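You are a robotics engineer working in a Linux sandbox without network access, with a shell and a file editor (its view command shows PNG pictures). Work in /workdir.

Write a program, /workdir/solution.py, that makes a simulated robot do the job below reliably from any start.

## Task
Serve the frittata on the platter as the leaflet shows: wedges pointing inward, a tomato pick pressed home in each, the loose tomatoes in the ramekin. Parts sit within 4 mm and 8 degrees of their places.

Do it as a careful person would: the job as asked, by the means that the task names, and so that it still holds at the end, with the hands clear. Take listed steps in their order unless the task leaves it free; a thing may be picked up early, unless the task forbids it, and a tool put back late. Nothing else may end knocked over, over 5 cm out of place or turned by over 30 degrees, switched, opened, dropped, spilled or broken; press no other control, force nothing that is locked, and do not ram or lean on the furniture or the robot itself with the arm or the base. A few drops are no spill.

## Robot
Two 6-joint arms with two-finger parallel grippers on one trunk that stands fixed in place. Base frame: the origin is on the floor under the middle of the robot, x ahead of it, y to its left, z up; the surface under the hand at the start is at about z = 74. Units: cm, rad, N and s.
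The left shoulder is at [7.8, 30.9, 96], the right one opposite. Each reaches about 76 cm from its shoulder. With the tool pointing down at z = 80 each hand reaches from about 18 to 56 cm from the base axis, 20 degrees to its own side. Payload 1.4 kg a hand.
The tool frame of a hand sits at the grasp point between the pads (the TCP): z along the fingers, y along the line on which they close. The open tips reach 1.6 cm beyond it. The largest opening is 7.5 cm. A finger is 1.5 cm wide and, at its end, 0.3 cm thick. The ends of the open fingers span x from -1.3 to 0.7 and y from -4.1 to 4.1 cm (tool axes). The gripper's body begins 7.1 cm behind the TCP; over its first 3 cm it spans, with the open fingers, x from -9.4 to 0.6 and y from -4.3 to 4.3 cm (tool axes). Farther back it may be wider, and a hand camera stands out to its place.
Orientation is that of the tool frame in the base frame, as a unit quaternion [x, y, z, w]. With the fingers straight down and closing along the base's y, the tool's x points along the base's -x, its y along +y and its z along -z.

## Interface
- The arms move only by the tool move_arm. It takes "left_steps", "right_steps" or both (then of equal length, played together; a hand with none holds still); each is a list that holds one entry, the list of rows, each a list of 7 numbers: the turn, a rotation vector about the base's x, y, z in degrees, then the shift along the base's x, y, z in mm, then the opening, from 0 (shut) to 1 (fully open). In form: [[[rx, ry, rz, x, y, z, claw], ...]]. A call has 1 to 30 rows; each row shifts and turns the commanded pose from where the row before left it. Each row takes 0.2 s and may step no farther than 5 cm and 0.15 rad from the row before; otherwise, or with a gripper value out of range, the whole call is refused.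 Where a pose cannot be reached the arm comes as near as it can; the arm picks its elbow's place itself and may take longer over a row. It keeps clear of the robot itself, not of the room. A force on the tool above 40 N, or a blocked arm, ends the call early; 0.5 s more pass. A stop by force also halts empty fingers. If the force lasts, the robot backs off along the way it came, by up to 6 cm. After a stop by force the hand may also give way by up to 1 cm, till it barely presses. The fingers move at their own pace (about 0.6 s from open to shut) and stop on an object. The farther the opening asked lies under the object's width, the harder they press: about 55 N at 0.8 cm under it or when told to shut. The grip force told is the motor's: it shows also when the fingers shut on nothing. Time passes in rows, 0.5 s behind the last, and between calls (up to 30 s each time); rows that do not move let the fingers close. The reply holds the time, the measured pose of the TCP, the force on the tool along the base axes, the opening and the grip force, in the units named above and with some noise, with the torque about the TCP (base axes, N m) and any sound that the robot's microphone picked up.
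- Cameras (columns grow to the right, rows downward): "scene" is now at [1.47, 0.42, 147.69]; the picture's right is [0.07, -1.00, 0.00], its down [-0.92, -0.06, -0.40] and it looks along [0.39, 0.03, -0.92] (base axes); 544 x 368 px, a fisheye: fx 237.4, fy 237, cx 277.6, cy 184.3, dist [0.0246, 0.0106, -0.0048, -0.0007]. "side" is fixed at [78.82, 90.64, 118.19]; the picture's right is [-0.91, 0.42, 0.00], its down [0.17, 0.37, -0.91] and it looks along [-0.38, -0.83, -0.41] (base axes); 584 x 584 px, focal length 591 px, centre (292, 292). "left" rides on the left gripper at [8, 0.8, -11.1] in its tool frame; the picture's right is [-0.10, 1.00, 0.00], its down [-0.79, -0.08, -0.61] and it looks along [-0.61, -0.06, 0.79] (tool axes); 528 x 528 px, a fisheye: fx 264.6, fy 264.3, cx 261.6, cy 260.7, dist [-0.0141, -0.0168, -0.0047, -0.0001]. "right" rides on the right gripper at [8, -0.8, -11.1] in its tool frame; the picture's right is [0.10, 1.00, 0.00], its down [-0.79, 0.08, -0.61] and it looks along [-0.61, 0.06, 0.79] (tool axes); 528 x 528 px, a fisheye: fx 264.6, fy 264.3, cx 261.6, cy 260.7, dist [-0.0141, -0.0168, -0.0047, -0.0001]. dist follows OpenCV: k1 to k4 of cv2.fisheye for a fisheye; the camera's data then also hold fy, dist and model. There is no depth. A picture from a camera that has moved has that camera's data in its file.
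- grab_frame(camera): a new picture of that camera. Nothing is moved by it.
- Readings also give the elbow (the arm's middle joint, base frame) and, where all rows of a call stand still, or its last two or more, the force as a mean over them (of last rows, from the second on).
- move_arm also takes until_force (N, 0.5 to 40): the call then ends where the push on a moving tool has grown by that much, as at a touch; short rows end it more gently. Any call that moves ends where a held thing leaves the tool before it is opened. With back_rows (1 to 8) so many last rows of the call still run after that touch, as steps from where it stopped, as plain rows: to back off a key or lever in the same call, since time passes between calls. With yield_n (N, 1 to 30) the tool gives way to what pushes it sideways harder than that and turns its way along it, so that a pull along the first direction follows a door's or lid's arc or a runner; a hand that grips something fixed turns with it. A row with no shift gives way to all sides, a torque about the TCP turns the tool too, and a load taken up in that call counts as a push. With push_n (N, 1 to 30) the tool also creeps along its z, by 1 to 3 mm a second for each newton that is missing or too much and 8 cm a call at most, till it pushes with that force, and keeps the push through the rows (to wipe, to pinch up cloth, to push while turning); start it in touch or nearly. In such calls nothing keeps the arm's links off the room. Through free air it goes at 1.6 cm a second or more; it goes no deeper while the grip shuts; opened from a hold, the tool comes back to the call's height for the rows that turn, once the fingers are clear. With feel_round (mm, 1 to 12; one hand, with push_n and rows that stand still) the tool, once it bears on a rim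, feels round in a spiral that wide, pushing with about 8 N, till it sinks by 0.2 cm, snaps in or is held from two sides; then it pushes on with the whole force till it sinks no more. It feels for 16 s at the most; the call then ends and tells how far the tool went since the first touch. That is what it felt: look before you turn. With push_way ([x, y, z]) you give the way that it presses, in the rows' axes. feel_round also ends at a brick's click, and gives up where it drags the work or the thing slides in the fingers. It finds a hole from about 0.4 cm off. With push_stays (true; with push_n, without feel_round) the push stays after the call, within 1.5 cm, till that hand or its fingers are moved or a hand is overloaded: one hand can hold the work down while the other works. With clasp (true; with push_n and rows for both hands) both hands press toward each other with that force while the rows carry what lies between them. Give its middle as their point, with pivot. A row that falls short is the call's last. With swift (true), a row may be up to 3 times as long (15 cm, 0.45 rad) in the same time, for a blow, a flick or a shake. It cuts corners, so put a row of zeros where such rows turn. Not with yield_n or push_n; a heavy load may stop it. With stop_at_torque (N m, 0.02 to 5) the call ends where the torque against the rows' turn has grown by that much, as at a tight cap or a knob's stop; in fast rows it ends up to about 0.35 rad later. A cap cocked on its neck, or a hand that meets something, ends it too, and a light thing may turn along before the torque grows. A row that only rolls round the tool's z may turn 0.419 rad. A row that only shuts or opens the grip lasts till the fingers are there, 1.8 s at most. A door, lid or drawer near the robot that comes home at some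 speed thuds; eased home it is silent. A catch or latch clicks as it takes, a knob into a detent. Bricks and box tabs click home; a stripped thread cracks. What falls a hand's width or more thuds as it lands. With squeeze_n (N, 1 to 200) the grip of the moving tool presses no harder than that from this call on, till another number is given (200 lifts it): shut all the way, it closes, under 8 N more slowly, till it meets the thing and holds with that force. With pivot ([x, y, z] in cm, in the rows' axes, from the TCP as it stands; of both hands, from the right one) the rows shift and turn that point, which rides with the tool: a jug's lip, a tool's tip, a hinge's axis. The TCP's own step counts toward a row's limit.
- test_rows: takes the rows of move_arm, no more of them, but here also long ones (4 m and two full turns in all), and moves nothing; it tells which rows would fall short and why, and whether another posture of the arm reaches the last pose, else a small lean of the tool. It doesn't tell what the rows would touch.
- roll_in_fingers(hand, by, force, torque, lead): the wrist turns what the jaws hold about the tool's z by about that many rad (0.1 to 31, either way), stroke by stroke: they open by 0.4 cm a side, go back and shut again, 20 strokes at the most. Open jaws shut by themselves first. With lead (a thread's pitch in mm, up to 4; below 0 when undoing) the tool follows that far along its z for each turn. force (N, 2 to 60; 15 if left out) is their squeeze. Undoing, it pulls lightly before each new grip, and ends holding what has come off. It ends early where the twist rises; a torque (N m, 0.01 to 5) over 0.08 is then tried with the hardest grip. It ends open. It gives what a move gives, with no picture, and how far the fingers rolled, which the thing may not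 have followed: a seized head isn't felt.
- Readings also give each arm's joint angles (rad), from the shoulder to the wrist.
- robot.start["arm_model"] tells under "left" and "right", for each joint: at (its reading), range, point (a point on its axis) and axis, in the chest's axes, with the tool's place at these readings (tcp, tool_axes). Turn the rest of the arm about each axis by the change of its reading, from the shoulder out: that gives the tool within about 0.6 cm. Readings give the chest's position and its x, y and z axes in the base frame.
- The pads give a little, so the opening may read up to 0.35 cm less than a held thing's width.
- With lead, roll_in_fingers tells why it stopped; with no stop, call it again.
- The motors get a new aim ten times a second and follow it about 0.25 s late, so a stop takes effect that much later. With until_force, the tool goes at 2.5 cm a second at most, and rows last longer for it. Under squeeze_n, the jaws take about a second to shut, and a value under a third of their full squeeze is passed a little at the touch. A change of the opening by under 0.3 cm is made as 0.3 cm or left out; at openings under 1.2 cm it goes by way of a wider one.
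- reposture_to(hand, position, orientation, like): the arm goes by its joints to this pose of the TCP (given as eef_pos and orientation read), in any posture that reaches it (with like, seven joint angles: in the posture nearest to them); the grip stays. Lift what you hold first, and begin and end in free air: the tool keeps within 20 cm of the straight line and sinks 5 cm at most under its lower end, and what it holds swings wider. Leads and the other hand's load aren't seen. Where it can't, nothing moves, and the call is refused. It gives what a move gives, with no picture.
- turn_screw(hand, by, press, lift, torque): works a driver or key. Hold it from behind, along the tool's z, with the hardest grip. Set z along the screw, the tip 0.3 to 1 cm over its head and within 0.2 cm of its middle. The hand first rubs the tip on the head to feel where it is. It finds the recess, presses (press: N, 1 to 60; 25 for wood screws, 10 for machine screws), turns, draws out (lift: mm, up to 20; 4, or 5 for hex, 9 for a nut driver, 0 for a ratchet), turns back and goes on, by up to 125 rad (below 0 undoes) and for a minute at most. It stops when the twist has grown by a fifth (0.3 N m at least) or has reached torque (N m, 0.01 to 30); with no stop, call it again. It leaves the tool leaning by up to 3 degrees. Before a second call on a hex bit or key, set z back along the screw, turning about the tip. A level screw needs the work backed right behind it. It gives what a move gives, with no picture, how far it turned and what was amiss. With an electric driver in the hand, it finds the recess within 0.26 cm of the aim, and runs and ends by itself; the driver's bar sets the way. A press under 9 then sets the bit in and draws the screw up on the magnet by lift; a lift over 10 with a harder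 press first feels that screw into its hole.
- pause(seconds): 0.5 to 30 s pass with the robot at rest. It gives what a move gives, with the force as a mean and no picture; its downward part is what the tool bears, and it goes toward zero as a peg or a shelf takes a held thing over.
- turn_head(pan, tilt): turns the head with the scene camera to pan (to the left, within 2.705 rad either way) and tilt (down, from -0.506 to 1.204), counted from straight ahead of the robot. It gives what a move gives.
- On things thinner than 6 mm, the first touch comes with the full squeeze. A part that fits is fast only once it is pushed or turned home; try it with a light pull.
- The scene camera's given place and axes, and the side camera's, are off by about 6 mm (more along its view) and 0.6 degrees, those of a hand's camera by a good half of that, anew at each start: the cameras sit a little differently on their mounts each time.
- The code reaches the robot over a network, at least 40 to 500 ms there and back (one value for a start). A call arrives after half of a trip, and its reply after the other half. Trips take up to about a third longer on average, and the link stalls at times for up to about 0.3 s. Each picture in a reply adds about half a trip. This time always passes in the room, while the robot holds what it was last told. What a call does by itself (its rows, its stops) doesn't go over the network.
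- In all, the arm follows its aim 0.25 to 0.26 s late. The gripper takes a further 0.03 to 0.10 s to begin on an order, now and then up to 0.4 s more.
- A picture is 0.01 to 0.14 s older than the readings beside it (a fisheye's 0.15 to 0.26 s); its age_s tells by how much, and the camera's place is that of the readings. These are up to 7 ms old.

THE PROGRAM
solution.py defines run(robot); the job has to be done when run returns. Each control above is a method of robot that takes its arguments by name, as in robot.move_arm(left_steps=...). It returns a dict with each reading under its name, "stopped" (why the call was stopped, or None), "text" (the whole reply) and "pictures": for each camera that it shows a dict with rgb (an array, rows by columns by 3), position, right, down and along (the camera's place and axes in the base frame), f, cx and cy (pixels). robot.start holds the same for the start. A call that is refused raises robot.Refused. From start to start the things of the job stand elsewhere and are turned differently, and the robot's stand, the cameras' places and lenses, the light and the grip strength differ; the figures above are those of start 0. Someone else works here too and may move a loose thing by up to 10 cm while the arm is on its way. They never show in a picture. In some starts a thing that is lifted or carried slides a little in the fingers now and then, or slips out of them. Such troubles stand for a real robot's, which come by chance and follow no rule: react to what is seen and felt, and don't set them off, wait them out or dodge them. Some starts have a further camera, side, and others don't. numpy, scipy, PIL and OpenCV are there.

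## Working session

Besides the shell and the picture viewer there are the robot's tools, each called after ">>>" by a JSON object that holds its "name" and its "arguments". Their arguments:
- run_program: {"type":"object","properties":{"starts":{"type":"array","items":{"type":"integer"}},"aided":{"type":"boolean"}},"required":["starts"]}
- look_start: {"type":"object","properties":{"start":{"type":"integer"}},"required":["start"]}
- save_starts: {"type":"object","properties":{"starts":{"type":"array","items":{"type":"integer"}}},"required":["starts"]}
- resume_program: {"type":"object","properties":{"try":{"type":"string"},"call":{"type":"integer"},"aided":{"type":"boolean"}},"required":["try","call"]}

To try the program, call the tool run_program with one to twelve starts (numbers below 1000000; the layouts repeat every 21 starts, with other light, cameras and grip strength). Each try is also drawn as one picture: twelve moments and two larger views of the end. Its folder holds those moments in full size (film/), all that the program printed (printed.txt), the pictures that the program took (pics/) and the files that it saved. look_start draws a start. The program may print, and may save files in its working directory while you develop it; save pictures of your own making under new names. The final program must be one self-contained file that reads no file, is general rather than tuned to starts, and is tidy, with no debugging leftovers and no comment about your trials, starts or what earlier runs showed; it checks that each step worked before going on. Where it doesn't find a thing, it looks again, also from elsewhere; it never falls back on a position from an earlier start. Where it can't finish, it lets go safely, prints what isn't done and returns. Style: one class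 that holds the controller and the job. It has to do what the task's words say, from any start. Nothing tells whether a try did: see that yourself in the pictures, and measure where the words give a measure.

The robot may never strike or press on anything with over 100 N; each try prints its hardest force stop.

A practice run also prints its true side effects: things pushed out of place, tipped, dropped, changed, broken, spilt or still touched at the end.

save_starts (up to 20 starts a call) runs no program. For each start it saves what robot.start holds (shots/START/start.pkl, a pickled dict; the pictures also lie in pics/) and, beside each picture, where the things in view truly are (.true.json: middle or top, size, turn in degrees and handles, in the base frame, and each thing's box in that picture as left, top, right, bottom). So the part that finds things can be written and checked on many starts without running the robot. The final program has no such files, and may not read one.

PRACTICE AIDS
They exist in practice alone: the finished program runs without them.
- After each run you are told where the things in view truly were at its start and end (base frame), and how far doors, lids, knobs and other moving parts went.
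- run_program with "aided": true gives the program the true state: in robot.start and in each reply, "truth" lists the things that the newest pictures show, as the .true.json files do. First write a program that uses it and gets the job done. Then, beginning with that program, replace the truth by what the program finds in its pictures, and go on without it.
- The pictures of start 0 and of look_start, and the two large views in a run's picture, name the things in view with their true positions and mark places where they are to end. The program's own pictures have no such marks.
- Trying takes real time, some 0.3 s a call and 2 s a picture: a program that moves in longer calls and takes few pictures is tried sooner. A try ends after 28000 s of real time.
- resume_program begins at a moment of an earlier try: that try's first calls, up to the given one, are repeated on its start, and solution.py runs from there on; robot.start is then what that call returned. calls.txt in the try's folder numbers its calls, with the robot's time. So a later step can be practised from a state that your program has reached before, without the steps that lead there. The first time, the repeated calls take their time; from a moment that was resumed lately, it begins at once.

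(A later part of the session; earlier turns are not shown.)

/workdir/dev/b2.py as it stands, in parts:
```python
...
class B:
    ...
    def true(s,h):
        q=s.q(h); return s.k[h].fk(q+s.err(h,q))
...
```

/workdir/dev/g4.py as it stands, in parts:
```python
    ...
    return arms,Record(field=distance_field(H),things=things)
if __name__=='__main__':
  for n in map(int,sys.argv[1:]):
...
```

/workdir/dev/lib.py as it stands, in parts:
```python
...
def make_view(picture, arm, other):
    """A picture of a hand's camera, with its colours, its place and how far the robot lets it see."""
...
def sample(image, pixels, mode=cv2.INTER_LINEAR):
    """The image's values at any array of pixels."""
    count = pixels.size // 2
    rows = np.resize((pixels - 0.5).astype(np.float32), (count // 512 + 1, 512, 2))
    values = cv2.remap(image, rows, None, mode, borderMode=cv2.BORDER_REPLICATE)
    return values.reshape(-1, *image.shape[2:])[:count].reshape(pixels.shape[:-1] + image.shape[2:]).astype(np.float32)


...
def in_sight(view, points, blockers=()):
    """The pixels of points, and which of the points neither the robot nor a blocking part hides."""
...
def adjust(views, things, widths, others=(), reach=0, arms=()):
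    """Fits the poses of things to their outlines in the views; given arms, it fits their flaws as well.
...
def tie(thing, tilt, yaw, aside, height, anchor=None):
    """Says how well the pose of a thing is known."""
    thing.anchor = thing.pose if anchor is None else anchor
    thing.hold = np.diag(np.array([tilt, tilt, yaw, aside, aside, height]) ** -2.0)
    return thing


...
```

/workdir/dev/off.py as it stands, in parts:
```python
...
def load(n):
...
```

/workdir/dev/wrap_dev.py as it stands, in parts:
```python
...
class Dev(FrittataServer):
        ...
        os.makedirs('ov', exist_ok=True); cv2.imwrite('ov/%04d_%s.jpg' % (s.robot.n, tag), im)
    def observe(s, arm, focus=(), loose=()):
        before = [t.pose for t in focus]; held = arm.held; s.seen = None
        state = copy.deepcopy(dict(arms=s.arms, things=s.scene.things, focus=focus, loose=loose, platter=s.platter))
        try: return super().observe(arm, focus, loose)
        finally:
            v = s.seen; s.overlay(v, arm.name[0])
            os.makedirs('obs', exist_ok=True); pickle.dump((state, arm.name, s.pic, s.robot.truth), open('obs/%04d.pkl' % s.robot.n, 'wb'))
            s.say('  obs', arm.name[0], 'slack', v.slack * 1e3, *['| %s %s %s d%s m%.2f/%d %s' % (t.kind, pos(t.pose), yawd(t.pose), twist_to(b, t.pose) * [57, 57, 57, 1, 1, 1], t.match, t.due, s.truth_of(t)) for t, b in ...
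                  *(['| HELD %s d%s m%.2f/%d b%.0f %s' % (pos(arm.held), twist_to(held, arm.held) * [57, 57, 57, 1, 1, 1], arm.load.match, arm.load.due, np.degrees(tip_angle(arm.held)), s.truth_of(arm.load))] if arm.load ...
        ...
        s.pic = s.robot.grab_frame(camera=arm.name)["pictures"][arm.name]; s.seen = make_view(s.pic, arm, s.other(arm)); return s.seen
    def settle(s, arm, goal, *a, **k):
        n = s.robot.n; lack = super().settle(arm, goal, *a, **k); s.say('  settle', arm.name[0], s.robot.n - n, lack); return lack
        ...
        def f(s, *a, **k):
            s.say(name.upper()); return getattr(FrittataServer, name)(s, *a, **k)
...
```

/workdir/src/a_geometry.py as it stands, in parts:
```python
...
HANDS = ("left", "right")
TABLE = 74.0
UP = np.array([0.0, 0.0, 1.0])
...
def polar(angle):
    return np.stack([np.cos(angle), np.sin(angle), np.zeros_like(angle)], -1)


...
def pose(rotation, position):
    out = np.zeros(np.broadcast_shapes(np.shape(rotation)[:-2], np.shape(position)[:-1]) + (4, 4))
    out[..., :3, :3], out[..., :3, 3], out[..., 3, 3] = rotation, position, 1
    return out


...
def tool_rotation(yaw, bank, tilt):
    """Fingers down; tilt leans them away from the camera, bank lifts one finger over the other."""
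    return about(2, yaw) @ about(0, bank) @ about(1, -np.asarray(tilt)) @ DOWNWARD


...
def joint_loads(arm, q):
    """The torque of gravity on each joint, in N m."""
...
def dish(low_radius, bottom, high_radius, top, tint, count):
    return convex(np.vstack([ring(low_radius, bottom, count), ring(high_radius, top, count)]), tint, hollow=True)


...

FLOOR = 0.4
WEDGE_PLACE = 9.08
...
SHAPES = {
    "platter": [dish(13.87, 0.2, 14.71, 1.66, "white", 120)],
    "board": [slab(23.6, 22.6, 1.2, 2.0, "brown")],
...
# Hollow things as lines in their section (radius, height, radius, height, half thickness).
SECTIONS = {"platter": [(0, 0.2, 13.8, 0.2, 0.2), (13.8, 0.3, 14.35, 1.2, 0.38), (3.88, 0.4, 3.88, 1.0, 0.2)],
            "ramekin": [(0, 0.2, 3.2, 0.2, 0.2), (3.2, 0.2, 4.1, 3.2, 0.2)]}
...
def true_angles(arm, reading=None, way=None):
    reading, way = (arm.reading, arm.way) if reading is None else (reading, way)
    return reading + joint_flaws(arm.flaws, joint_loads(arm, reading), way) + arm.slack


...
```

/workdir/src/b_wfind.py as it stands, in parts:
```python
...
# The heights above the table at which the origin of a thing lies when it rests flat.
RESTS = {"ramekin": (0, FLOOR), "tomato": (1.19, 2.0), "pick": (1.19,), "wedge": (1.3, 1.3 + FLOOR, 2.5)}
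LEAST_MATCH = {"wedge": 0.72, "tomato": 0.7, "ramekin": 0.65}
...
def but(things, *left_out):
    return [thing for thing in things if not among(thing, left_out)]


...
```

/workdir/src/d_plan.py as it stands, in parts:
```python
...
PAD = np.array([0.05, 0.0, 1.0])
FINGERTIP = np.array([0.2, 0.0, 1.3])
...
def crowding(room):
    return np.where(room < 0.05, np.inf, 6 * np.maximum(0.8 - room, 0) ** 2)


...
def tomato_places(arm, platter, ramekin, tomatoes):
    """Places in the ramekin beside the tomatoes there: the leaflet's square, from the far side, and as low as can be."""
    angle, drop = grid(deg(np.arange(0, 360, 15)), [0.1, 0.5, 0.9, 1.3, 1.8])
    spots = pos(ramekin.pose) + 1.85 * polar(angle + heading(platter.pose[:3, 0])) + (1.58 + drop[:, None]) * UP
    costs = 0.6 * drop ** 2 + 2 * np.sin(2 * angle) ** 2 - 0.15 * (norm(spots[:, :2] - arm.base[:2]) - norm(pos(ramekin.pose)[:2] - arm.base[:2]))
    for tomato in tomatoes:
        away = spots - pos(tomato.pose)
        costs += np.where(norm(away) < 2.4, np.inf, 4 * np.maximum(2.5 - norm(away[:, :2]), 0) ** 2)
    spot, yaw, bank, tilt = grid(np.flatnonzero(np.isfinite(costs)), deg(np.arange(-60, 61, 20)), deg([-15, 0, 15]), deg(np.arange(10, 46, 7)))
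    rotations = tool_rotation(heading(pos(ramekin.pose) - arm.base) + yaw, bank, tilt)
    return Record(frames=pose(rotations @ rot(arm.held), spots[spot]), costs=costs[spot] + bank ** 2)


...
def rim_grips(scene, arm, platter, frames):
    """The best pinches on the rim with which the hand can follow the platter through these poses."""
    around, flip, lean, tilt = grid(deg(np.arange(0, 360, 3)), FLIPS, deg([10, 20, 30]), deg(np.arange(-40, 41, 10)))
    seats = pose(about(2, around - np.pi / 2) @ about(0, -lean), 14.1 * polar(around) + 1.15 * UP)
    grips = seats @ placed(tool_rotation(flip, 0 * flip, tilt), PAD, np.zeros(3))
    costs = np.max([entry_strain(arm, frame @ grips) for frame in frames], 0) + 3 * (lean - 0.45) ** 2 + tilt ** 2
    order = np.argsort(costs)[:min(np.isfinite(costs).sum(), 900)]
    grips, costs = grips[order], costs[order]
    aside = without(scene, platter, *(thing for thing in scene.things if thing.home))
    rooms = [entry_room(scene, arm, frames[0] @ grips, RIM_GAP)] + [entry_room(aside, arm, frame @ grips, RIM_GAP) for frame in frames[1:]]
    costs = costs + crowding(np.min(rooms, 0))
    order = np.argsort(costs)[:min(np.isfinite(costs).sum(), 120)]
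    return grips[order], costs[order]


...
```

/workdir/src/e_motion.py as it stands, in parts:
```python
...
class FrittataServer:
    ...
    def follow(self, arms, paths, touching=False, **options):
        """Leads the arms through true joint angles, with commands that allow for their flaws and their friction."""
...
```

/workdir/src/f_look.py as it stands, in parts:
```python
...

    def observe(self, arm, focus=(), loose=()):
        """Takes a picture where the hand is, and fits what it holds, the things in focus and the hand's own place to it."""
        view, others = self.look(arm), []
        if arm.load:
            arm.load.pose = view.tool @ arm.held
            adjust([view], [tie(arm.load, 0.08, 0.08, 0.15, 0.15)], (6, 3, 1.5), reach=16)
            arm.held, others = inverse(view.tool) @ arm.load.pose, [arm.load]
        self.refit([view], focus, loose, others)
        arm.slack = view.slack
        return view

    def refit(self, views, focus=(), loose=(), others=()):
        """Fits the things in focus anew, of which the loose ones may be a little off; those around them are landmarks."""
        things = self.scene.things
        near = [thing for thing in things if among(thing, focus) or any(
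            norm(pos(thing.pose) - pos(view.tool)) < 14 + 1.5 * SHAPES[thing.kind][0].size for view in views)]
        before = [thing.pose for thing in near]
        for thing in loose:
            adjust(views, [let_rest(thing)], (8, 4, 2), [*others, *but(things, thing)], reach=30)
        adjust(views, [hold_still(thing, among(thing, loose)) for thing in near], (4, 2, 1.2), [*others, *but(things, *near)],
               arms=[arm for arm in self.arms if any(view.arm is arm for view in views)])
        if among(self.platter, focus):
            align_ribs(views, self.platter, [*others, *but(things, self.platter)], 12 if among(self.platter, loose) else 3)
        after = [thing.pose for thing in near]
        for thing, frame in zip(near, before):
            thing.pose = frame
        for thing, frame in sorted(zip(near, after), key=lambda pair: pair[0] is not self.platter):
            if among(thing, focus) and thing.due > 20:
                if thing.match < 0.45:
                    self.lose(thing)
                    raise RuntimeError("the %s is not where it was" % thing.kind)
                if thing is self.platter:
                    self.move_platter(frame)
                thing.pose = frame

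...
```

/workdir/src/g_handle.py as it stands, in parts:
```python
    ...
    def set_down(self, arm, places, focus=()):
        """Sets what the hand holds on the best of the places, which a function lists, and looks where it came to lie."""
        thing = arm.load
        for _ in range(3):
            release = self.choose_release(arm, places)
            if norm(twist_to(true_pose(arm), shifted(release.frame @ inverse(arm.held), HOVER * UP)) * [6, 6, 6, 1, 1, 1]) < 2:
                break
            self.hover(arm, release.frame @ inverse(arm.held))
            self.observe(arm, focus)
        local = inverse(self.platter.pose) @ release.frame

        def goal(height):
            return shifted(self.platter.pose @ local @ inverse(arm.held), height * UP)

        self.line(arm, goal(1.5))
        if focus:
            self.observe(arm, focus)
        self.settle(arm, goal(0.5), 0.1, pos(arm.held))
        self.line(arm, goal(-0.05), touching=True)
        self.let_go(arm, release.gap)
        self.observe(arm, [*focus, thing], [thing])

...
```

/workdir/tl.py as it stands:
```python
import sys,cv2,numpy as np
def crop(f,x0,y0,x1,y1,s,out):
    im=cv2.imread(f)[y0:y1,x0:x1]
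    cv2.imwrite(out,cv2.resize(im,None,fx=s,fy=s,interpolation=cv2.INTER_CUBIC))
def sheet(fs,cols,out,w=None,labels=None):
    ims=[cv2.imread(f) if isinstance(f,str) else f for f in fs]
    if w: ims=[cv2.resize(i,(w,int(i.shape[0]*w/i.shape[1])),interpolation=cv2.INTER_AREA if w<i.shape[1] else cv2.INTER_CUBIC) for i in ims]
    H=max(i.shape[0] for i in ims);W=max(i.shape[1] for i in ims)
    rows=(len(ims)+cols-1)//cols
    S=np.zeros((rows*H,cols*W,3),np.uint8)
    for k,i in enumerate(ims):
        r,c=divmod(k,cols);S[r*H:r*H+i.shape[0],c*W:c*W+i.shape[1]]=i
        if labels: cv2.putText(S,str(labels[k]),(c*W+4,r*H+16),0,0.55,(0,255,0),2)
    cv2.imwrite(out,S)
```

```bash
cd /workdir; cat runs/015_start0/dbg.txt | cut -c1-420; cat /tmp/a.txt | tail -7
```

```text
[0 0s] SURVEY
[48 121s] found {'platter': 1, 'board': 1, 'holder': 1, 'tray': 1, 'ramekin': 1, 'tomato': 4, 'wedge': 6, 'pick': 6} [56.57  0.55 73.99] 0.1
[48 121s] STEP 0 {'ramekin': 0, 'tomato': 0, 'wedge': 0, 'pick': 0} real 127
[48 121s] TAKE right ramekin [ 66.41 -21.42  73.95] gap 2.6 cost 0.0 ybt [-45.  15.  23.] at [-0.62 -3.75  2.2 ]
[50 155s]   obs r slack [ 1.57 -0.12 -1.9  -2.8   1.42 -2.21] | ramekin [ 66.31 -21.39  74.  ] -34.8 d[-0.11 -0.08  0.95 -0.1   0.03  0.05] m0.85/80 true [66.4, -20.9, 75.7] -93.0/0
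[51 158s]   settle r 1 [-0.02 -0.07  0.06]
[52 160s]   settle r 1 [-0.05  0.02  0.1 ]
[54 164s]   fingers 0.0 [(0.42, 22.2)]
[55 166s] SET_DOWN
[55 166s]   release [56.57  0.55 74.39] 0.1 gap 2.2 cost 0.0
[58 176s]   obs r slack [-0.61  0.42 -1.01 -0.93 -1.81  2.26] | platter [56.44  0.5  73.99] -0.2 d[ 0.01 -0.   -0.27 -0.12 -0.05  0.  ] m1.00/69 true [56.5, 1.0, 74.8] -90.0/0 | HELD [1.24 3.09 3.78] d[-1.25  1.28  1.3   0.   -0.01 -0.09] m0.93/61 b24 true [56.2, 0.8, 80.2] -62.0/2
[58 176s]   release [56.45  0.5  74.39] -0.2 gap 2.2 cost 0.0
[60 178s]   obs r slack [ 0.05 -0.42 -0.57 -0.11 -1.16  1.68] | platter [56.41  0.53 73.99] -0.4 d[ 0.01 -0.01 -0.19 -0.03  0.03  0.  ] m0.93/72 true [56.5, 1.0, 74.8] -90.0/0 | HELD [1.29 3.07 3.77] d[-0.49 -0.32  0.26  0.05 -0.02 -0.01] m0.87/61 b24 true [56.2, 0.8, 77.2] -62.0/1
[64 186s]   settle r 4 [-0.05  0.    0.02]
[66 189s]   fingers 2.2 [(2.21, 0.1)]
[68 191s]   obs r slack [ 0.39  0.34  1.26  1.79 -0.26  1.98] | platter [56.5   0.51 73.99] -0.2 d[ 0.   -0.    0.2   0.08 -0.02 -0.  ] m0.90/77 true [56.5, 1.0, 74.8] -90.0/0 | ramekin [56.51  0.48 74.87] -2.5 d[ 0.52  0.53 -2.51 -0.08 -0.06  0.13] m0.73/84 true [56.6, 1.0, 76.5] -62.0/0
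[68 191s] STEP 1 {'ramekin': 0, 'tomato': 0, 'wedge': 0, 'pick': 0} real 184
[68 191s] TAKE right ramekin [56.51  0.48 74.87] gap 2.6 cost 1.5 ybt [-45.  15.  15.] at [-2.58 -2.79  2.2 ]
[70 196s]   obs r slack [ 1.19  0.39 -0.24  0.15  0.02  0.54] | ramekin [56.45  0.62 74.93] -1.8 d[-0.3  -0.19  0.74 -0.06  0.14  0.06] m0.84/81 true [56.6, 1.0, 76.5] -62.0/0
[72 200s]   settle r 2 [ 0.02 -0.02 -0.14]
[75 205s]   settle r 3 [-0.16 -0.01 -0.14]
[77 210s]   fingers 0.0 [(0.42, 22.4)]
[78 212s] SET_DOWN
[78 212s]   release [56.5   0.51 74.39] -0.2 gap 2.2 cost 0.0
[80 214s]   obs r slack [-1.8  -0.13 -1.   -0.07 -1.67  3.48] | platter [56.43  0.54 73.99] -0.3 d[ 0.01 -0.01 -0.09 -0.07  0.03  0.  ] m0.84/76 true [56.5, 1.0, 74.8] -90.0/0 | HELD [0.9  3.14 3.88] d[-2.62  2.19  1.41  0.05  0.04 -0.13] m0.90/59 b18 true [56.4, 0.5, 77.5] -61.0/2
[84 222s]   settle r 4 [-0.06 -0.01 -0.01]
[86 225s]   fingers 2.2 [(2.21, 0.0)]
[88 227s]   obs r slack [ 2.17  0.13  0.75  1.87 -1.25  2.82] | platter [56.49  0.58 73.99] -0.1 d[ 0.   -0.01  0.21  0.06  0.05  0.  ] m0.90/87 true [56.5, 1.0, 74.8] -90.0/0 | ramekin [56.42  0.66 74.96] -2.1 d[-0.01 -0.03 -1.51 -0.09  0.11  0.22] m0.81/79 true [56.6, 1.0, 76.5] -61.0/0
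[88 227s] STEP 2 {'ramekin': 0, 'tomato': 0, 'wedge': 0, 'pick': 0} real 216
[88 227s] TAKE right ramekin [56.42  0.66 74.96] gap 2.6 cost 3.0 ybt [120. -15.  15.] at [-3.22 -2.02  2.19]
[91 238s]   obs r slack [ 0.82  0.1   0.09  0.27 -1.76  1.67] | ramekin [56.59  0.54 74.83] -2.1 d[ 0.71  0.4   0.08  0.17 -0.12 -0.14] m0.72/80 true [56.6, 1.0, 76.5] -61.0/0
[93 242s]   settle r 2 [0.32 0.09 0.18]
[96 248s]   settle r 3 [0.09 0.08 0.13]
[98 252s]   fingers 0.0 [(0.42, 22.9)]
[99 254s] SET_DOWN
[99 254s]   release [56.49  0.58 74.39] -0.1 gap 2.2 cost 0.0
[101 256s]   obs r slack [ 0.48  0.1   0.29  0.41 -1.41  1.76] | platter [56.48  0.54 73.99] 0.3 d[ 0.02  0.    0.37 -0.02 -0.04 -0.  ] m0.97/74 true [56.5, 1.0, 74.8] -90.0/0 | HELD [ 1.   -3.25  4.03] d[ 2.73  1.7  -0.81  0.15 -0.15  0.03] m0.83/64 b16 true [56.1, 0.8, 77.2] -56.0/2
[105 264s]   settle r 4 [ 0.09  0.04 -0.02]
[107 267s]   fingers 2.2 [(2.18, 0.1)]
[109 269s]   obs r slack [ 0.72 -0.02  2.07  3.36 -1.51  0.99] | platter [56.56  0.58 73.99] 0.5 d[ 0.02 -0.    0.24  0.09  0.04 -0.  ] m1.00/83 true [56.5, 1.0, 74.8] -90.0/0 | ramekin [56.56  0.58 74.84] 3.8 d[ 0.08 -0.09  3.7   0.12  0.06  0.01] m0.72/78 true [56.5, 1.0, 76.5] -55.0/0
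[109 269s] STEP 3 {'ramekin': 0, 'tomato': 0, 'wedge': 0, 'pick': 0} real 250
[109 269s] TAKE right ramekin [56.56  0.58 74.84] gap 2.6 cost 4.5 ybt [-45.  15.  15.] at [-2.87 -2.5   2.19]
[112 280s]   obs r slack [ 0.63 -0.12 -1.53 -1.19 -0.29  0.59] | ramekin [56.33  0.63 74.92] 4.4 d[ 0.01  0.05  0.56 -0.24  0.05  0.08] m0.76/78 true [56.5, 1.0, 76.5] -55.0/0
[113 283s]   settle r 1 [ 0.04 -0.05 -0.03]
[115 287s]   settle r 2 [ 0.01 -0.    0.1 ]
[117 291s]   fingers 0.0 [(0.42, 23.3)]
[118 293s] SET_DOWN
[118 293s]   release [56.56  0.58 74.39] 0.5 gap 2.2 cost 0.0
[120 296s]   obs r slack [-0.59 -0.06 -1.18 -0.77 -0.    1.29] | platter [56.46  0.56 74.  ] -0.1 d[-0.   -0.   -0.6  -0.1  -0.02  0.  ] m0.84/76 true [56.5, 1.0, 74.8] -90.0/0 | HELD [0.85 3.07 3.93] d[-2.26  0.96  1.2  -0.01 -0.03 -0.07] m0.88/59 b16 true [56.3, 0.6, 77.1] -61.0/1
[124 303s]   settle r 4 [ 0.15  0.01 -0.05]
[126 306s]   fingers 2.2 [(2.21, 0.0)]
[128 308s]   obs r slack [ 1.9   0.95  0.66  0.95 -0.5   0.73] | platter [56.48  0.6  74.  ] 0.1 d[ 0.   -0.01  0.15  0.02  0.03  0.  ] m0.90/88 true [56.5, 1.0, 74.8] -90.0/0 | ramekin [56.44  0.67 74.94] 0.8 d[0.09 0.19 0.94 0.02 0.09 0.2 ] m0.80/76 true [56.6, 1.0, 76.5] -62.0/0
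[128 308s] STEP 4 {'ramekin': 0, 'tomato': 0, 'wedge': 0, 'pick': 0} real 280
[128 308s] TAKE right ramekin [56.44  0.67 74.94] gap 2.6 cost 6.0 ybt [105. -15.  15.] at [-3.7  -0.92  2.18]
[131 318s]   obs r slack [ 0.96  0.21  0.24  0.5  -1.6   1.43] | ramekin [56.55  1.07 74.4 ] 10.6 d[-0.12 -0.42  9.72  0.11  0.4  -0.54] m0.65/80 true [56.6, 1.0, 76.5] -62.0/0
[133 323s]   settle r 2 [ 0.06 -0.13  0.01]
[135 327s]   settle r 2 [ 0.02 -0.07 -0.04]
[137 331s]   fingers 0.0 [(0.42, 22.3)]
[138 333s] SET_DOWN
[138 333s]   release [56.49  0.6  74.4 ] 10.1 gap 2.8 cost 0.0
[140 335s]   obs r slack [ 0.62 -0.36 -0.06  0.28 -0.53  0.44] | platter [56.46  0.61 74.  ] 0.5 d[ 0.02 -0.    0.4  -0.02  0.01  0.  ] m0.96/76 true [56.5, 1.0, 74.8] -90.0/0 | HELD [ 1.15 -3.15  4.13] d[-0.93  4.82 -1.42  0.3  -0.05  0.12] m0.75/64 b20 true [56.5, 0.3, 77.0] -57.0/8
[144 343s]   settle r 4 [-0.03  0.1  -0.22]
[146 346s]   fingers 2.8 [(2.72, 0.2)]
[148 348s]   obs r slack [ 1.08  1.23  1.91  2.05 -1.98  0.49] | platter [56.51  0.58 73.99] 0.3 d[ 0.01 -0.   -0.15  0.05 -0.03 -0.  ] m0.97/77 true [56.5, 1.0, 74.8] -90.0/0 | ramekin [56.48  0.93 74.49] 10.2 d[ 2.79  2.13 -0.23 -0.04 -0.03 -0.31] m0.57/80 true [56.6, 1.0, 76.5] -57.0/0
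[148 348s] STEP 5 {'ramekin': 0, 'tomato': 0, 'wedge': 0, 'pick': 0} real 313
[148 348s] TAKE right tomato [32.54  2.32 75.24] gap 3.9 cost 0.0 ybt [80.  0. 15.] at [ 0. -0.  0.]
[150 353s]   obs r slack [-1.07  1.04  2.77  1.23 -0.99 -0.32] | tomato [32.51  2.51 75.19] -53.3 d[ 0.08  0.01  0.01 -0.03  0.19 -0.05] m1.00/36 true [32.6, 2.7, 75.2] 36.0/0
[151 356s]   settle r 1 [-0.09 -0.12  0.11]
[154 361s]   settle r 3 [0.26 0.11 0.24]
[156 364s]   fingers 0.0 [(2.24, 6.6)]
[157 366s] SET_DOWN
[157 366s]   release [58.33  0.94 76.97] -112.4 gap 3.4 cost 0.7
[159 373s]   obs r slack [ 1.7   0.01 -0.28 -0.67  0.65 -0.07] | ramekin [56.57  0.87 74.65] 10.1 d[-1.13 -2.21 -0.14  0.1  -0.06  0.16] m0.68/84 true [56.6, 1.0, 76.5] -57.0/0 | HELD [-0.33 -0.12  0.76] d[-0.01  0.   -0.01 -0.38 -0.12 -0.24] m1.00/21 b9 true [58.3, 1.4, 82.0] -36.0/24
[159 373s]   release [58.42  0.88 77.13] -112.4 gap 3.4 cost 1.0
[161 378s]   obs r slack [ 0.74 -1.76 -1.12 -0.66 -0.04  0.03] | ramekin [56.63  0.83 74.67] 10.0 d[-1.46  0.12 -0.04  0.06 -0.04  0.03] m0.68/69 true [56.6, 1.0, 76.5] -57.0/0 | HELD [-0.44 -0.15  0.78] d[-0.    0.01 -0.   -0.11 -0.03  0.02] m1.00/21 b9 true [58.5, 1.3, 78.8] -36.0/24
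[163 382s]   settle r 2 [ 0.06  0.01 -0.01]
[165 385s]   fingers 3.4 [(3.42, 0.1)]
[167 388s]   obs r slack [1.99 0.59 0.58 0.36 0.33 0.86] | ramekin [56.64  0.81 74.66] 10.1 d[ 0.5  -0.31  0.05  0.01 -0.03 -0.01] m0.67/84 true [56.6, 1.0, 76.5] -57.0/0 | tomato [57.61  0.71 76.74] -109.3 d[ 1.56 -3.68  0.83 -0.78 -0.16 -0.18] m0.92/36 true [58.1, 1.2, 76.4] -36.0/24
[167 388s] STEP 6 {'ramekin': 1, 'tomato': 0, 'wedge': 0, 'pick': 0} real 349
[167 388s] TAKE right tomato [ 44.05 -24.33  75.88] gap 3.9 cost 0.3 ybt [-50.   0.   0.] at [-0.  0. -0.]
[169 394s]   obs r slack [-1.5  -0.63 -1.53 -1.03  0.35 -0.83] | tomato [ 43.92 -24.27  76.  ] 46.3 d[-6.12 -0.86 11.13 -0.13  0.06  0.12] m1.00/36 true [44.0, -23.8, 75.8] 71.0/31
[171 399s]   settle r 2 [-0.06 -0.09  0.16]
[172 401s]   settle r 1 [-0.07 -0.04  0.04]
[174 404s]   fingers 0.0 [(2.21, 7.2)]
[175 406s] SET_DOWN
[175 406s]   release [54.79  0.8  77.54] 94.0 gap 3.4 cost 2.5
[177 413s]   obs r slack [ 0.51  0.84  0.1  -0.04 -1.77  0.92] | ramekin [56.6   0.64 74.73] 10.1 d[-0.21 -0.51  0.03 -0.04 -0.17  0.07] m0.67/73 true [56.6, 1.0, 76.5] -57.0/0 | HELD [-0.02 -0.12  1.  ] d[-0.01  0.   -0.01 -0.07 -0.12  0.  ] m1.00/20 b-7 true [55.1, 1.3, 82.2] 118.0/54
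[177 413s]   release [54.75  0.63 77.61] 93.8 gap 3.4 cost 2.4
[179 417s]   obs r slack [ 0.04 -0.4  -0.57 -0.18 -1.4   1.74] | ramekin [56.6   0.6  74.75] 10.1 d[-0.51  1.03  0.02  0.   -0.04  0.02] m0.53/62 true [56.6, 1.0, 76.5] -57.0/0 | HELD [-0.03 -0.08  1.05] d[-0.   -0.01 -0.   -0.01  0.05  0.05] m0.95/20 b-7 true [54.6, 1.2, 78.8] 118.0/53
[182 423s]   settle r 3 [-0.05 -0.02 -0.01]
[184 426s]   fingers 3.4 [(3.42, 0.1)]
[186 429s]   obs r slack [-0.24  0.82  1.04  1.49 -2.57  1.15] | ramekin [56.54  0.54 74.79] 10.1 d[-0.19 -0.29  0.01 -0.06 -0.06  0.04] m0.65/79 true [56.6, 1.0, 76.5] -57.0/0 | tomato [57.33  0.46 77.05] 99.6 d[-4.78  5.97  3.81  2.46 -0.34 -0.56] m0.95/21 true [58.1, 1.2, 76.4] -36.0/24
13 23s r0.0 w-/S1.4 t0.0 p5.7/S5.8 t0.0 p-/S3.4 t0.1 t0.0 p1.4 p0.1 p-/S-(49,-17) p-/S-(79,-30) w7.2/S6.9 w0.5 w1.6 w-/S3.2 w0.4 | turn 2s [(102, [29, -20, 0]), (198, [-108, 20, 0])]
14 8s r0.0 w1.0 w0.2 w-/S3.3 w-/S3.7 w3.6 w5.5/S1.4 t0.0 t0.0 p-/S3.8 t0.0 p-/S3.5 p2.9 p0.6 p-/S-(78,-35) t0.0 p0.1 | turn 3s [(99, [31, -20, 0]), (198, [-102, 10, 0])]
15 9s r0.0 w-/S2.7 w4.5 w-/S3.0 w-/S-/P3.7 w-/S3.4 t0.0 t0.0 t0.0 p0.6 p-/S-(69,-38) p0.3 p0.1 p1.2 w0.1 t0.0 | turn 3s [(53, [-22, -10, 40]), (165, [32, -20, 0])]
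16 7s r0.0 w-/S2.6 w0.2 w3.6 w-/S-/P4.0 w-/S1.7 w0.5 t0.3 t0.0 p0.2 p0.2 t0.0 p0.4 p0.1 p0.1 p0.4 t1.0 | turn 2s [(102, [34, -20, 0]), (201, [-99, 20, 0])]
17 13s r0.0 w1.6 w0.4 w-/S2.7 w0.2 w6.5/S3.2 w-/S3.1 t0.0 t0.0 p-/S5.5 p-/S7.0 t1.2 t0.0 p0.1 p0.1 p2.2 p0.2 | turn 2s [(99, [26, -20, 0]), (198, [-107, 20, 0])]
18 9s r0.0 w0.8 w0.4 w-/S2.8 w-/S2.7 w0.4 w0.4 t0.0 t0.0 t0.0 p0.6 p1.1 p3.4 p0.4 p-/S5.3 t3.7 p0.1 | turn 2s [(102, [29, -20, 0]), (204, [-100, 20, 0])]
19 4s r2.3 w0.1 w0.5 w0.3 t0.0 t0.0 t0.0 t0.0 p-/S4.3 p0.5 p0.1 p0.1 w0.5 w0.2 w-/S3.1 p1.9 p0.2 | turn 2s [(102, [23, -20, 0]), (201, [-109, 20, 0])]
```

```bash
cd /workdir; cat > ov.py <<'EOF'
import sys,glob,cv2
from tl import sheet
run=sorted(glob.glob('runs/%s*'%sys.argv[1]))[-1]; o=dict(x.split('=') for x in sys.argv[2:] if '=' in x); ns=[int(x) for x in sys.argv[2:] if '=' not in x]
fs=[f for n in ns for f in glob.glob(run+'/ov/%04d_*'%n)]; x0,y0,x1,y1=eval(o.get('c','(100,40,700,640)'))
sheet([cv2.imread(f)[y0:y1,x0:x1] for f in fs],int(o.get('n',3)),'v/a.png',w=int(o.get('w',500)),labels=[f.split('/')[-1][:-4] for f in fs])
EOF
python ov.py 015 58 68 150 161 167 186
```

```text
(no output)
```

View /workdir/v/a.png

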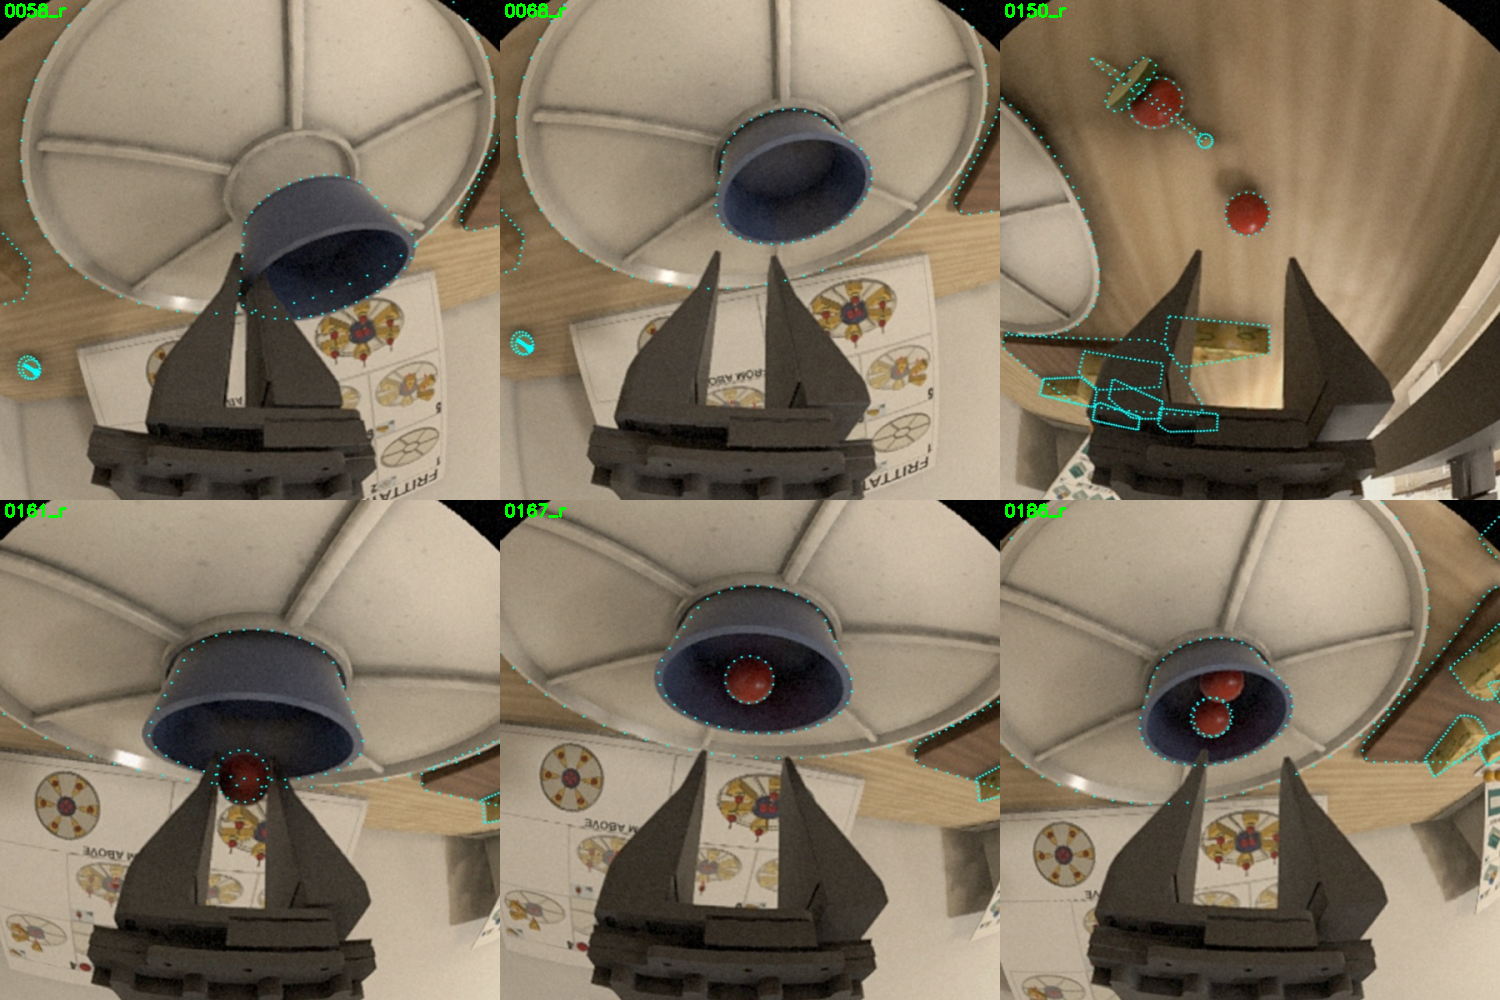

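```bash
cd /workdir; python - <<'EOF'
import json,glob
for f in glob.glob('shots/0/pics/*.true.json')[:1]+glob.glob('shots/0/pics/*scene*.true.json'):
    for t in json.load(open(f))['things']:
        if 'platter' in t['name'] or 'ramekin' in t['name']: print(t)
EOF
cat > dev/o1.py <<'EOF'
from off import *
def obs(run,n):
    state,name,pic,truth=pickle.load(open(glob.glob(f'/workdir/runs/{run}*/obs/{n:04d}.pkl')[-1],'rb'))
    arms=state['arms']; i=HANDS.index(name); return state,arms[i],make_view(pic,arms[i],arms[1-i]),truth
if __name__=='__main__':
    vs=[]
    for n in (58,60,68,91,101,109,131,140,159,161,167):
        st,arm,v,_=obs('015',n); pl=[t for t in st['things'] if t.kind=='platter']; pl[0].pose=pose(np.eye(3),[56.5,.55,74]); tie(pl[0],1e-4,1e-4,1e-3,1e-3); adjust([v],pl,(3,1.5,1),arms=[arm]); vs.append(v)
    ims=[]
    for z in (0.2,0.4,0.6,0.8,1.0,1.2):
        P=np.stack(np.meshgrid(np.arange(57,42,-.03),np.arange(8,-7,-.03),[TABLE+z],indexing='ij'),-1)[:,:,0]; S=0;W=1e-9
        for v in vs:
            px,seen=in_sight(v,P); c=sample(v.rgb,px); seen&=c[...,0]>c[...,2]; S=S+seen[...,None]*c; W=W+seen[...,None]
        ims.append(np.clip((S/W)[...,::-1]*2.2-170,0,255).astype(np.uint8))
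    sheet(ims,3,'/workdir/v/a.png',w=500,labels=[.2,.4,.6,.8,1,1.2])
EOF
cd dev; python o1.py
```

```text
{'name': 'serving platter', 'centre': [56.5, 1.0, 74.8], 'size': [29.4, 29.4, 1.6], 'yaw': -90.0, 'tilt': 0, 'foot_top_z': [74.0, 75.6], 'box': [99, 271, 276, 351]}
{'name': 'salad ramekin', 'centre': [66.4, -20.9, 75.7], 'size': [8.6, 8.6, 3.4], 'yaw': -93.0, 'tilt': 0, 'foot_top_z': [74.0, 77.4], 'box': [84, 253, 130, 284]}
{'name': 'serving platter', 'centre': [56.5, 1.0, 74.8], 'size': [29.4, 29.4, 1.6], 'yaw': -90.0, 'tilt': 0, 'foot_top_z': [74.0, 75.6], 'box': [248, 98, 326, 160]}
{'name': 'salad ramekin', 'centre': [66.4, -20.9, 75.7], 'size': [8.6, 8.6, 3.4], 'yaw': -93.0, 'tilt': 0, 'foot_top_z': [74.0, 77.4], 'box': [332, 100, 354, 120]}
```

View /workdir/v/a.png

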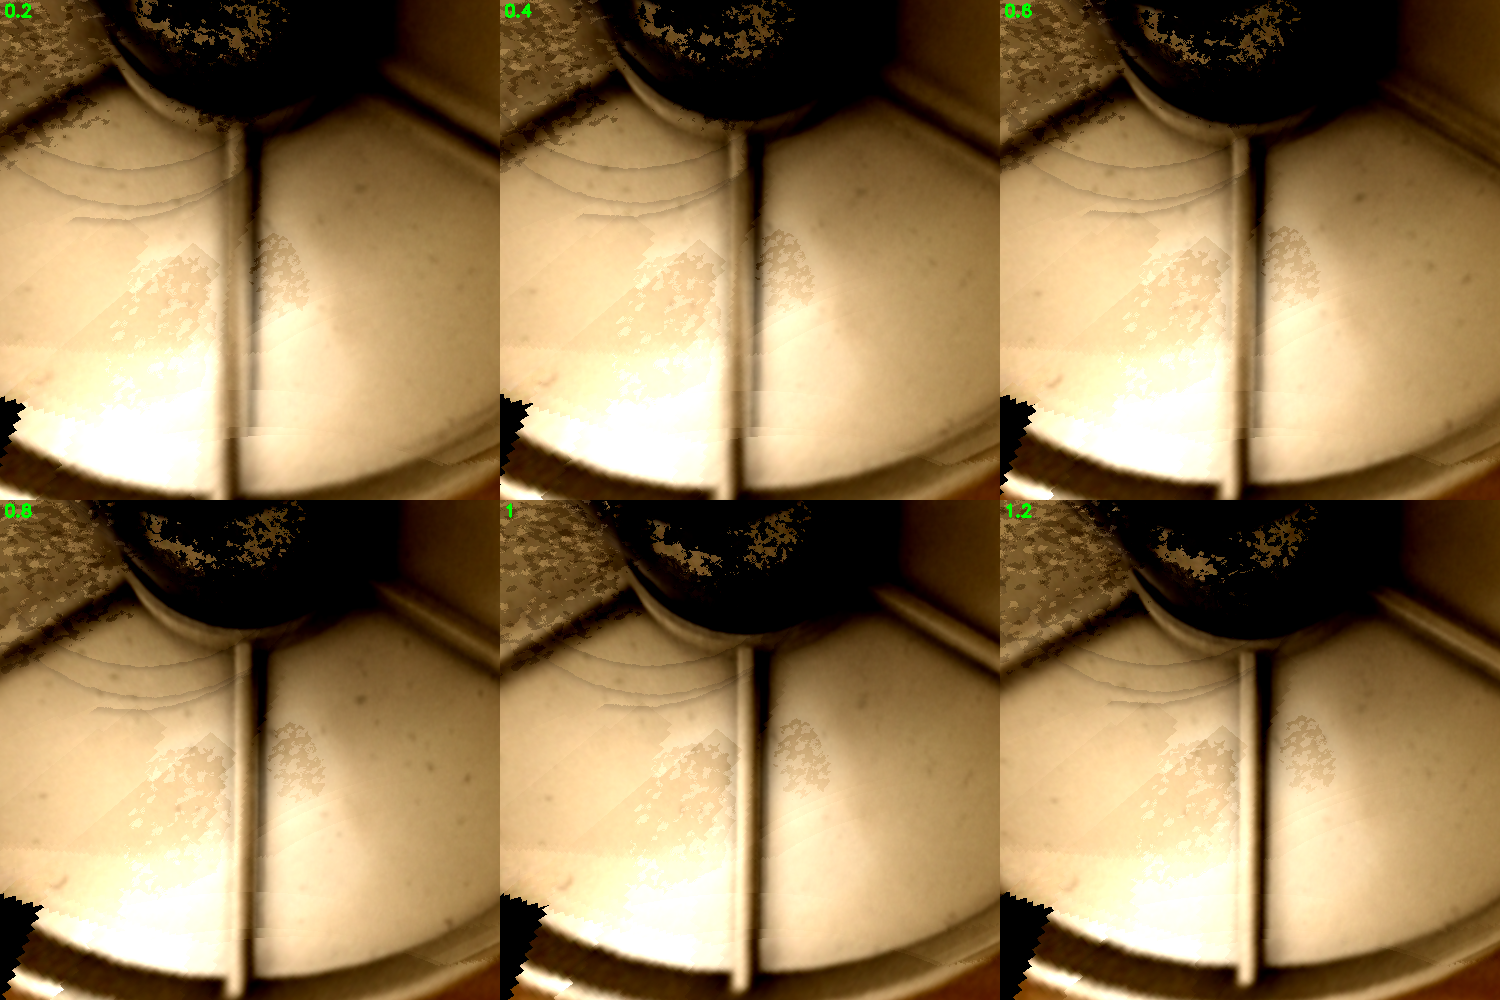

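```bash
cd /workdir; python - <<'EOF'
def sub(p,*pairs):
    s=open(p).read()
    for a,b in zip(pairs[::2],pairs[1::2]):
        assert a in s,(p,a); s=s.replace(a,b)
    open(p,'w').write(s)
open('sub.py','w').write('''def sub(p,*pairs):
    p='/workdir/'+p; s=open(p).read()
    for a,b in zip(pairs[::2],pairs[1::2]):
        assert a in s,(p,a); s=s.replace(a,b)
    open(p,'w').write(s)
''')
sub('src/a_geometry.py','FLOOR = 0.4','FLOOR = 0.8','"white", 120)],','"white", 120), dish(3.72, FLOOR, 3.72, 1.3, None, 32)],','(0, 0.2, 13.8, 0.2, 0.2)','(0, 0.4, 13.5, 0.4, 0.35)')
sub('src/b_wfind.py','"tomato": (1.19, 2.0)','"tomato": (1.19, 1.19 + FLOOR, 1.59 + FLOOR)')
sub('src/d_plan.py','14.1 * polar(around) + 1.15 * UP','14.2 * polar(around) + 1.2 * UP','tool_rotation(flip, 0 * flip, tilt), PAD,','tool_rotation(flip, 0 * flip, tilt), FINGERTIP,',
 'crowding(np.min(rooms, 0))','crowding(np.min(rooms, 0) + 0.15)','+ 1.85 * polar(angle','+ 1.75 * polar(angle')
sub('src/f_look.py','def observe(self, arm, focus=(), loose=()):','def observe(self, arm, focus=(), loose=(), reach=30):','self.refit([view], focus, loose, others)','self.refit([view], focus, loose, others, reach)',
 'def refit(self, views, focus=(), loose=(), others=()):','def refit(self, views, focus=(), loose=(), others=(), reach=30):','(8, 4, 2), [*others, *but(things, thing)], reach=30)','(5, 2.5), [*others, *but(things, thing)], reach)')
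sub('src/g_handle.py','self.observe(arm, [*focus, thing], [thing])','self.observe(arm, [*focus, thing], [thing], 12)')
sub('dev/wrap_dev.py','def observe(s, arm, focus=(), loose=()):','def observe(s, arm, focus=(), loose=(), *a):','super().observe(arm, focus, loose)','super().observe(arm, focus, loose, *a)',
 '    def settle(s,','''    def follow(s, arms, paths, touching=False, **k):
        pre = [dict(hand=a.name, n=s.robot.n, q0=a.reading, c0=a.command, w0=a.way, t0=true_angles(a), goal=np.array(p)[-1], rows=len(p), touching=touching) for a, p in zip(arms, paths)]
        try: super().follow(arms, paths, touching, **k)
        finally:
            with open('follow.pkl', 'ab') as f:
                for a, d in zip(arms, pre): pickle.dump(dict(d, q1=a.reading, c1=a.command, w1=a.way, t1=true_angles(a), F=s.reply[a.name + '_ft_force'], loads=joint_loads(a, a.reading)), f)
    def settle(s,''')
EOF
cat > rs.sh <<'EOF'
#!/bin/bash
# rs.sh RUN CALL [steps] [fails] [script]
cd /workdir; f=$(ls -d runs/$1*/ck/$(printf %04d $2).pkl); echo "{\"resume\":\"/workdir/$f\",\"steps\":${3:-200},\"fails\":${4:-2},\"script\":\"$5\"}" > dev/cfg.json; cat dev/cfg.json; ./mk.sh dev
EOF
chmod +x rs.sh; ./rs.sh 015 48 9
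```

```text
{"resume":"/workdir/runs/015_start0/ck/0048.pkl","steps":9,"fails":2,"script":""}
1977 solution.py
```

>>> {"name": "resume_program", "arguments": {"try": "015_start0", "call": 48, "aided": true}}

```text
start 0: the program ran to its end; ended at 647 s after 226 calls; force stops 0; side effects: fp wedge5 is still touched; picture: runs/016_start0/film.png
truly, at the start (base frame, cm): serving platter middle [56.5, 1.0, 74.8], turned -90.0 degrees; salad ramekin middle [66.4, -20.9, 75.7], turned -93.0 degrees; salad tomato middle [32.6, 2.7, 75.2], turned 36.0 degrees; salad tomato middle [58.1, -42.7, 75.2], turned -22.0 degrees; salad tomato middle [44.0, -23.8, 75.8], turned 71.0 degrees; salad tomato middle [34.3, -22.5, 75.2], turned -154.0 degrees; frittata wedge middle [59.6, 46.8, 75.3], turned -39.0 degrees; frittata wedge middle [36.0, 16.8, 75.3], turned 3.0 degrees; frittata wedge middle [47.2, 22.0, 76.5], turned 0.0 degrees; frittata wedge middle [44.1, 40.5, 76.5], turned 3.0 degrees; frittata wedge middle [60.4, 30.0, 76.5], turned 180.0 degrees; frittata wedge middle [50.1, 31.3, 76.5], turned 103.0 degrees; tomato pick middle [36.0, -4.1, 75.2], turned 122.0 degrees; tomato pick middle [74.5, -30.0, 75.2], turned -27.0 degrees; tomato pick middle [31.9, -41.7, 75.2], turned -117.0 degrees; tomato pick middle [45.3, -43.2, 75.2], turned 87.0 degrees
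truly, at the end (base frame, cm): serving platter middle [56.9, 1.0, 74.8], turned -32.0 degrees; salad ramekin middle [56.9, 1.0, 76.5], turned -5.0 degrees; salad tomato middle [57.6, 2.3, 76.4], turned 23.0 degrees; salad tomato middle [58.1, -42.7, 75.2], turned -22.0 degrees; salad tomato middle [29.0, 6.2, 75.2], turned 171.0 degrees; salad tomato middle [34.3, -22.5, 75.2], turned -154.0 degrees; frittata wedge middle [59.6, 46.8, 75.3], turned -39.0 degrees; frittata wedge middle [36.0, 16.8, 75.3], turned 3.0 degrees; frittata wedge middle [47.2, 22.0, 76.5], turned 0.0 degrees; frittata wedge middle [44.1, 40.5, 76.5], turned 3.0 degrees; frittata wedge middle [48.8, -3.4, 76.1], turned -153.0 degrees; frittata wedge middle [48.0, 5.7, 79.8], turned 150.0 degrees; tomato pick middle [36.0, -4.1, 75.2], turned 122.0 degrees; tomato pick middle [74.5, -30.0, 75.2], turned -27.0 degrees; tomato pick middle [31.9, -41.7, 75.2], turned -117.0 degrees; tomato pick middle [45.3, -43.2, 75.2], turned 87.0 degrees
trying again: the ramekin is not where it was
trying again: stopped in row 6 (left hand): the held thing left the tool; the commanded pose is now the measured one
trying again: the platter is not where it was
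calls 274 {'ramekin': 0, 'tomato': 1, 'wedge': 1, 'pick': 0} real 404
```

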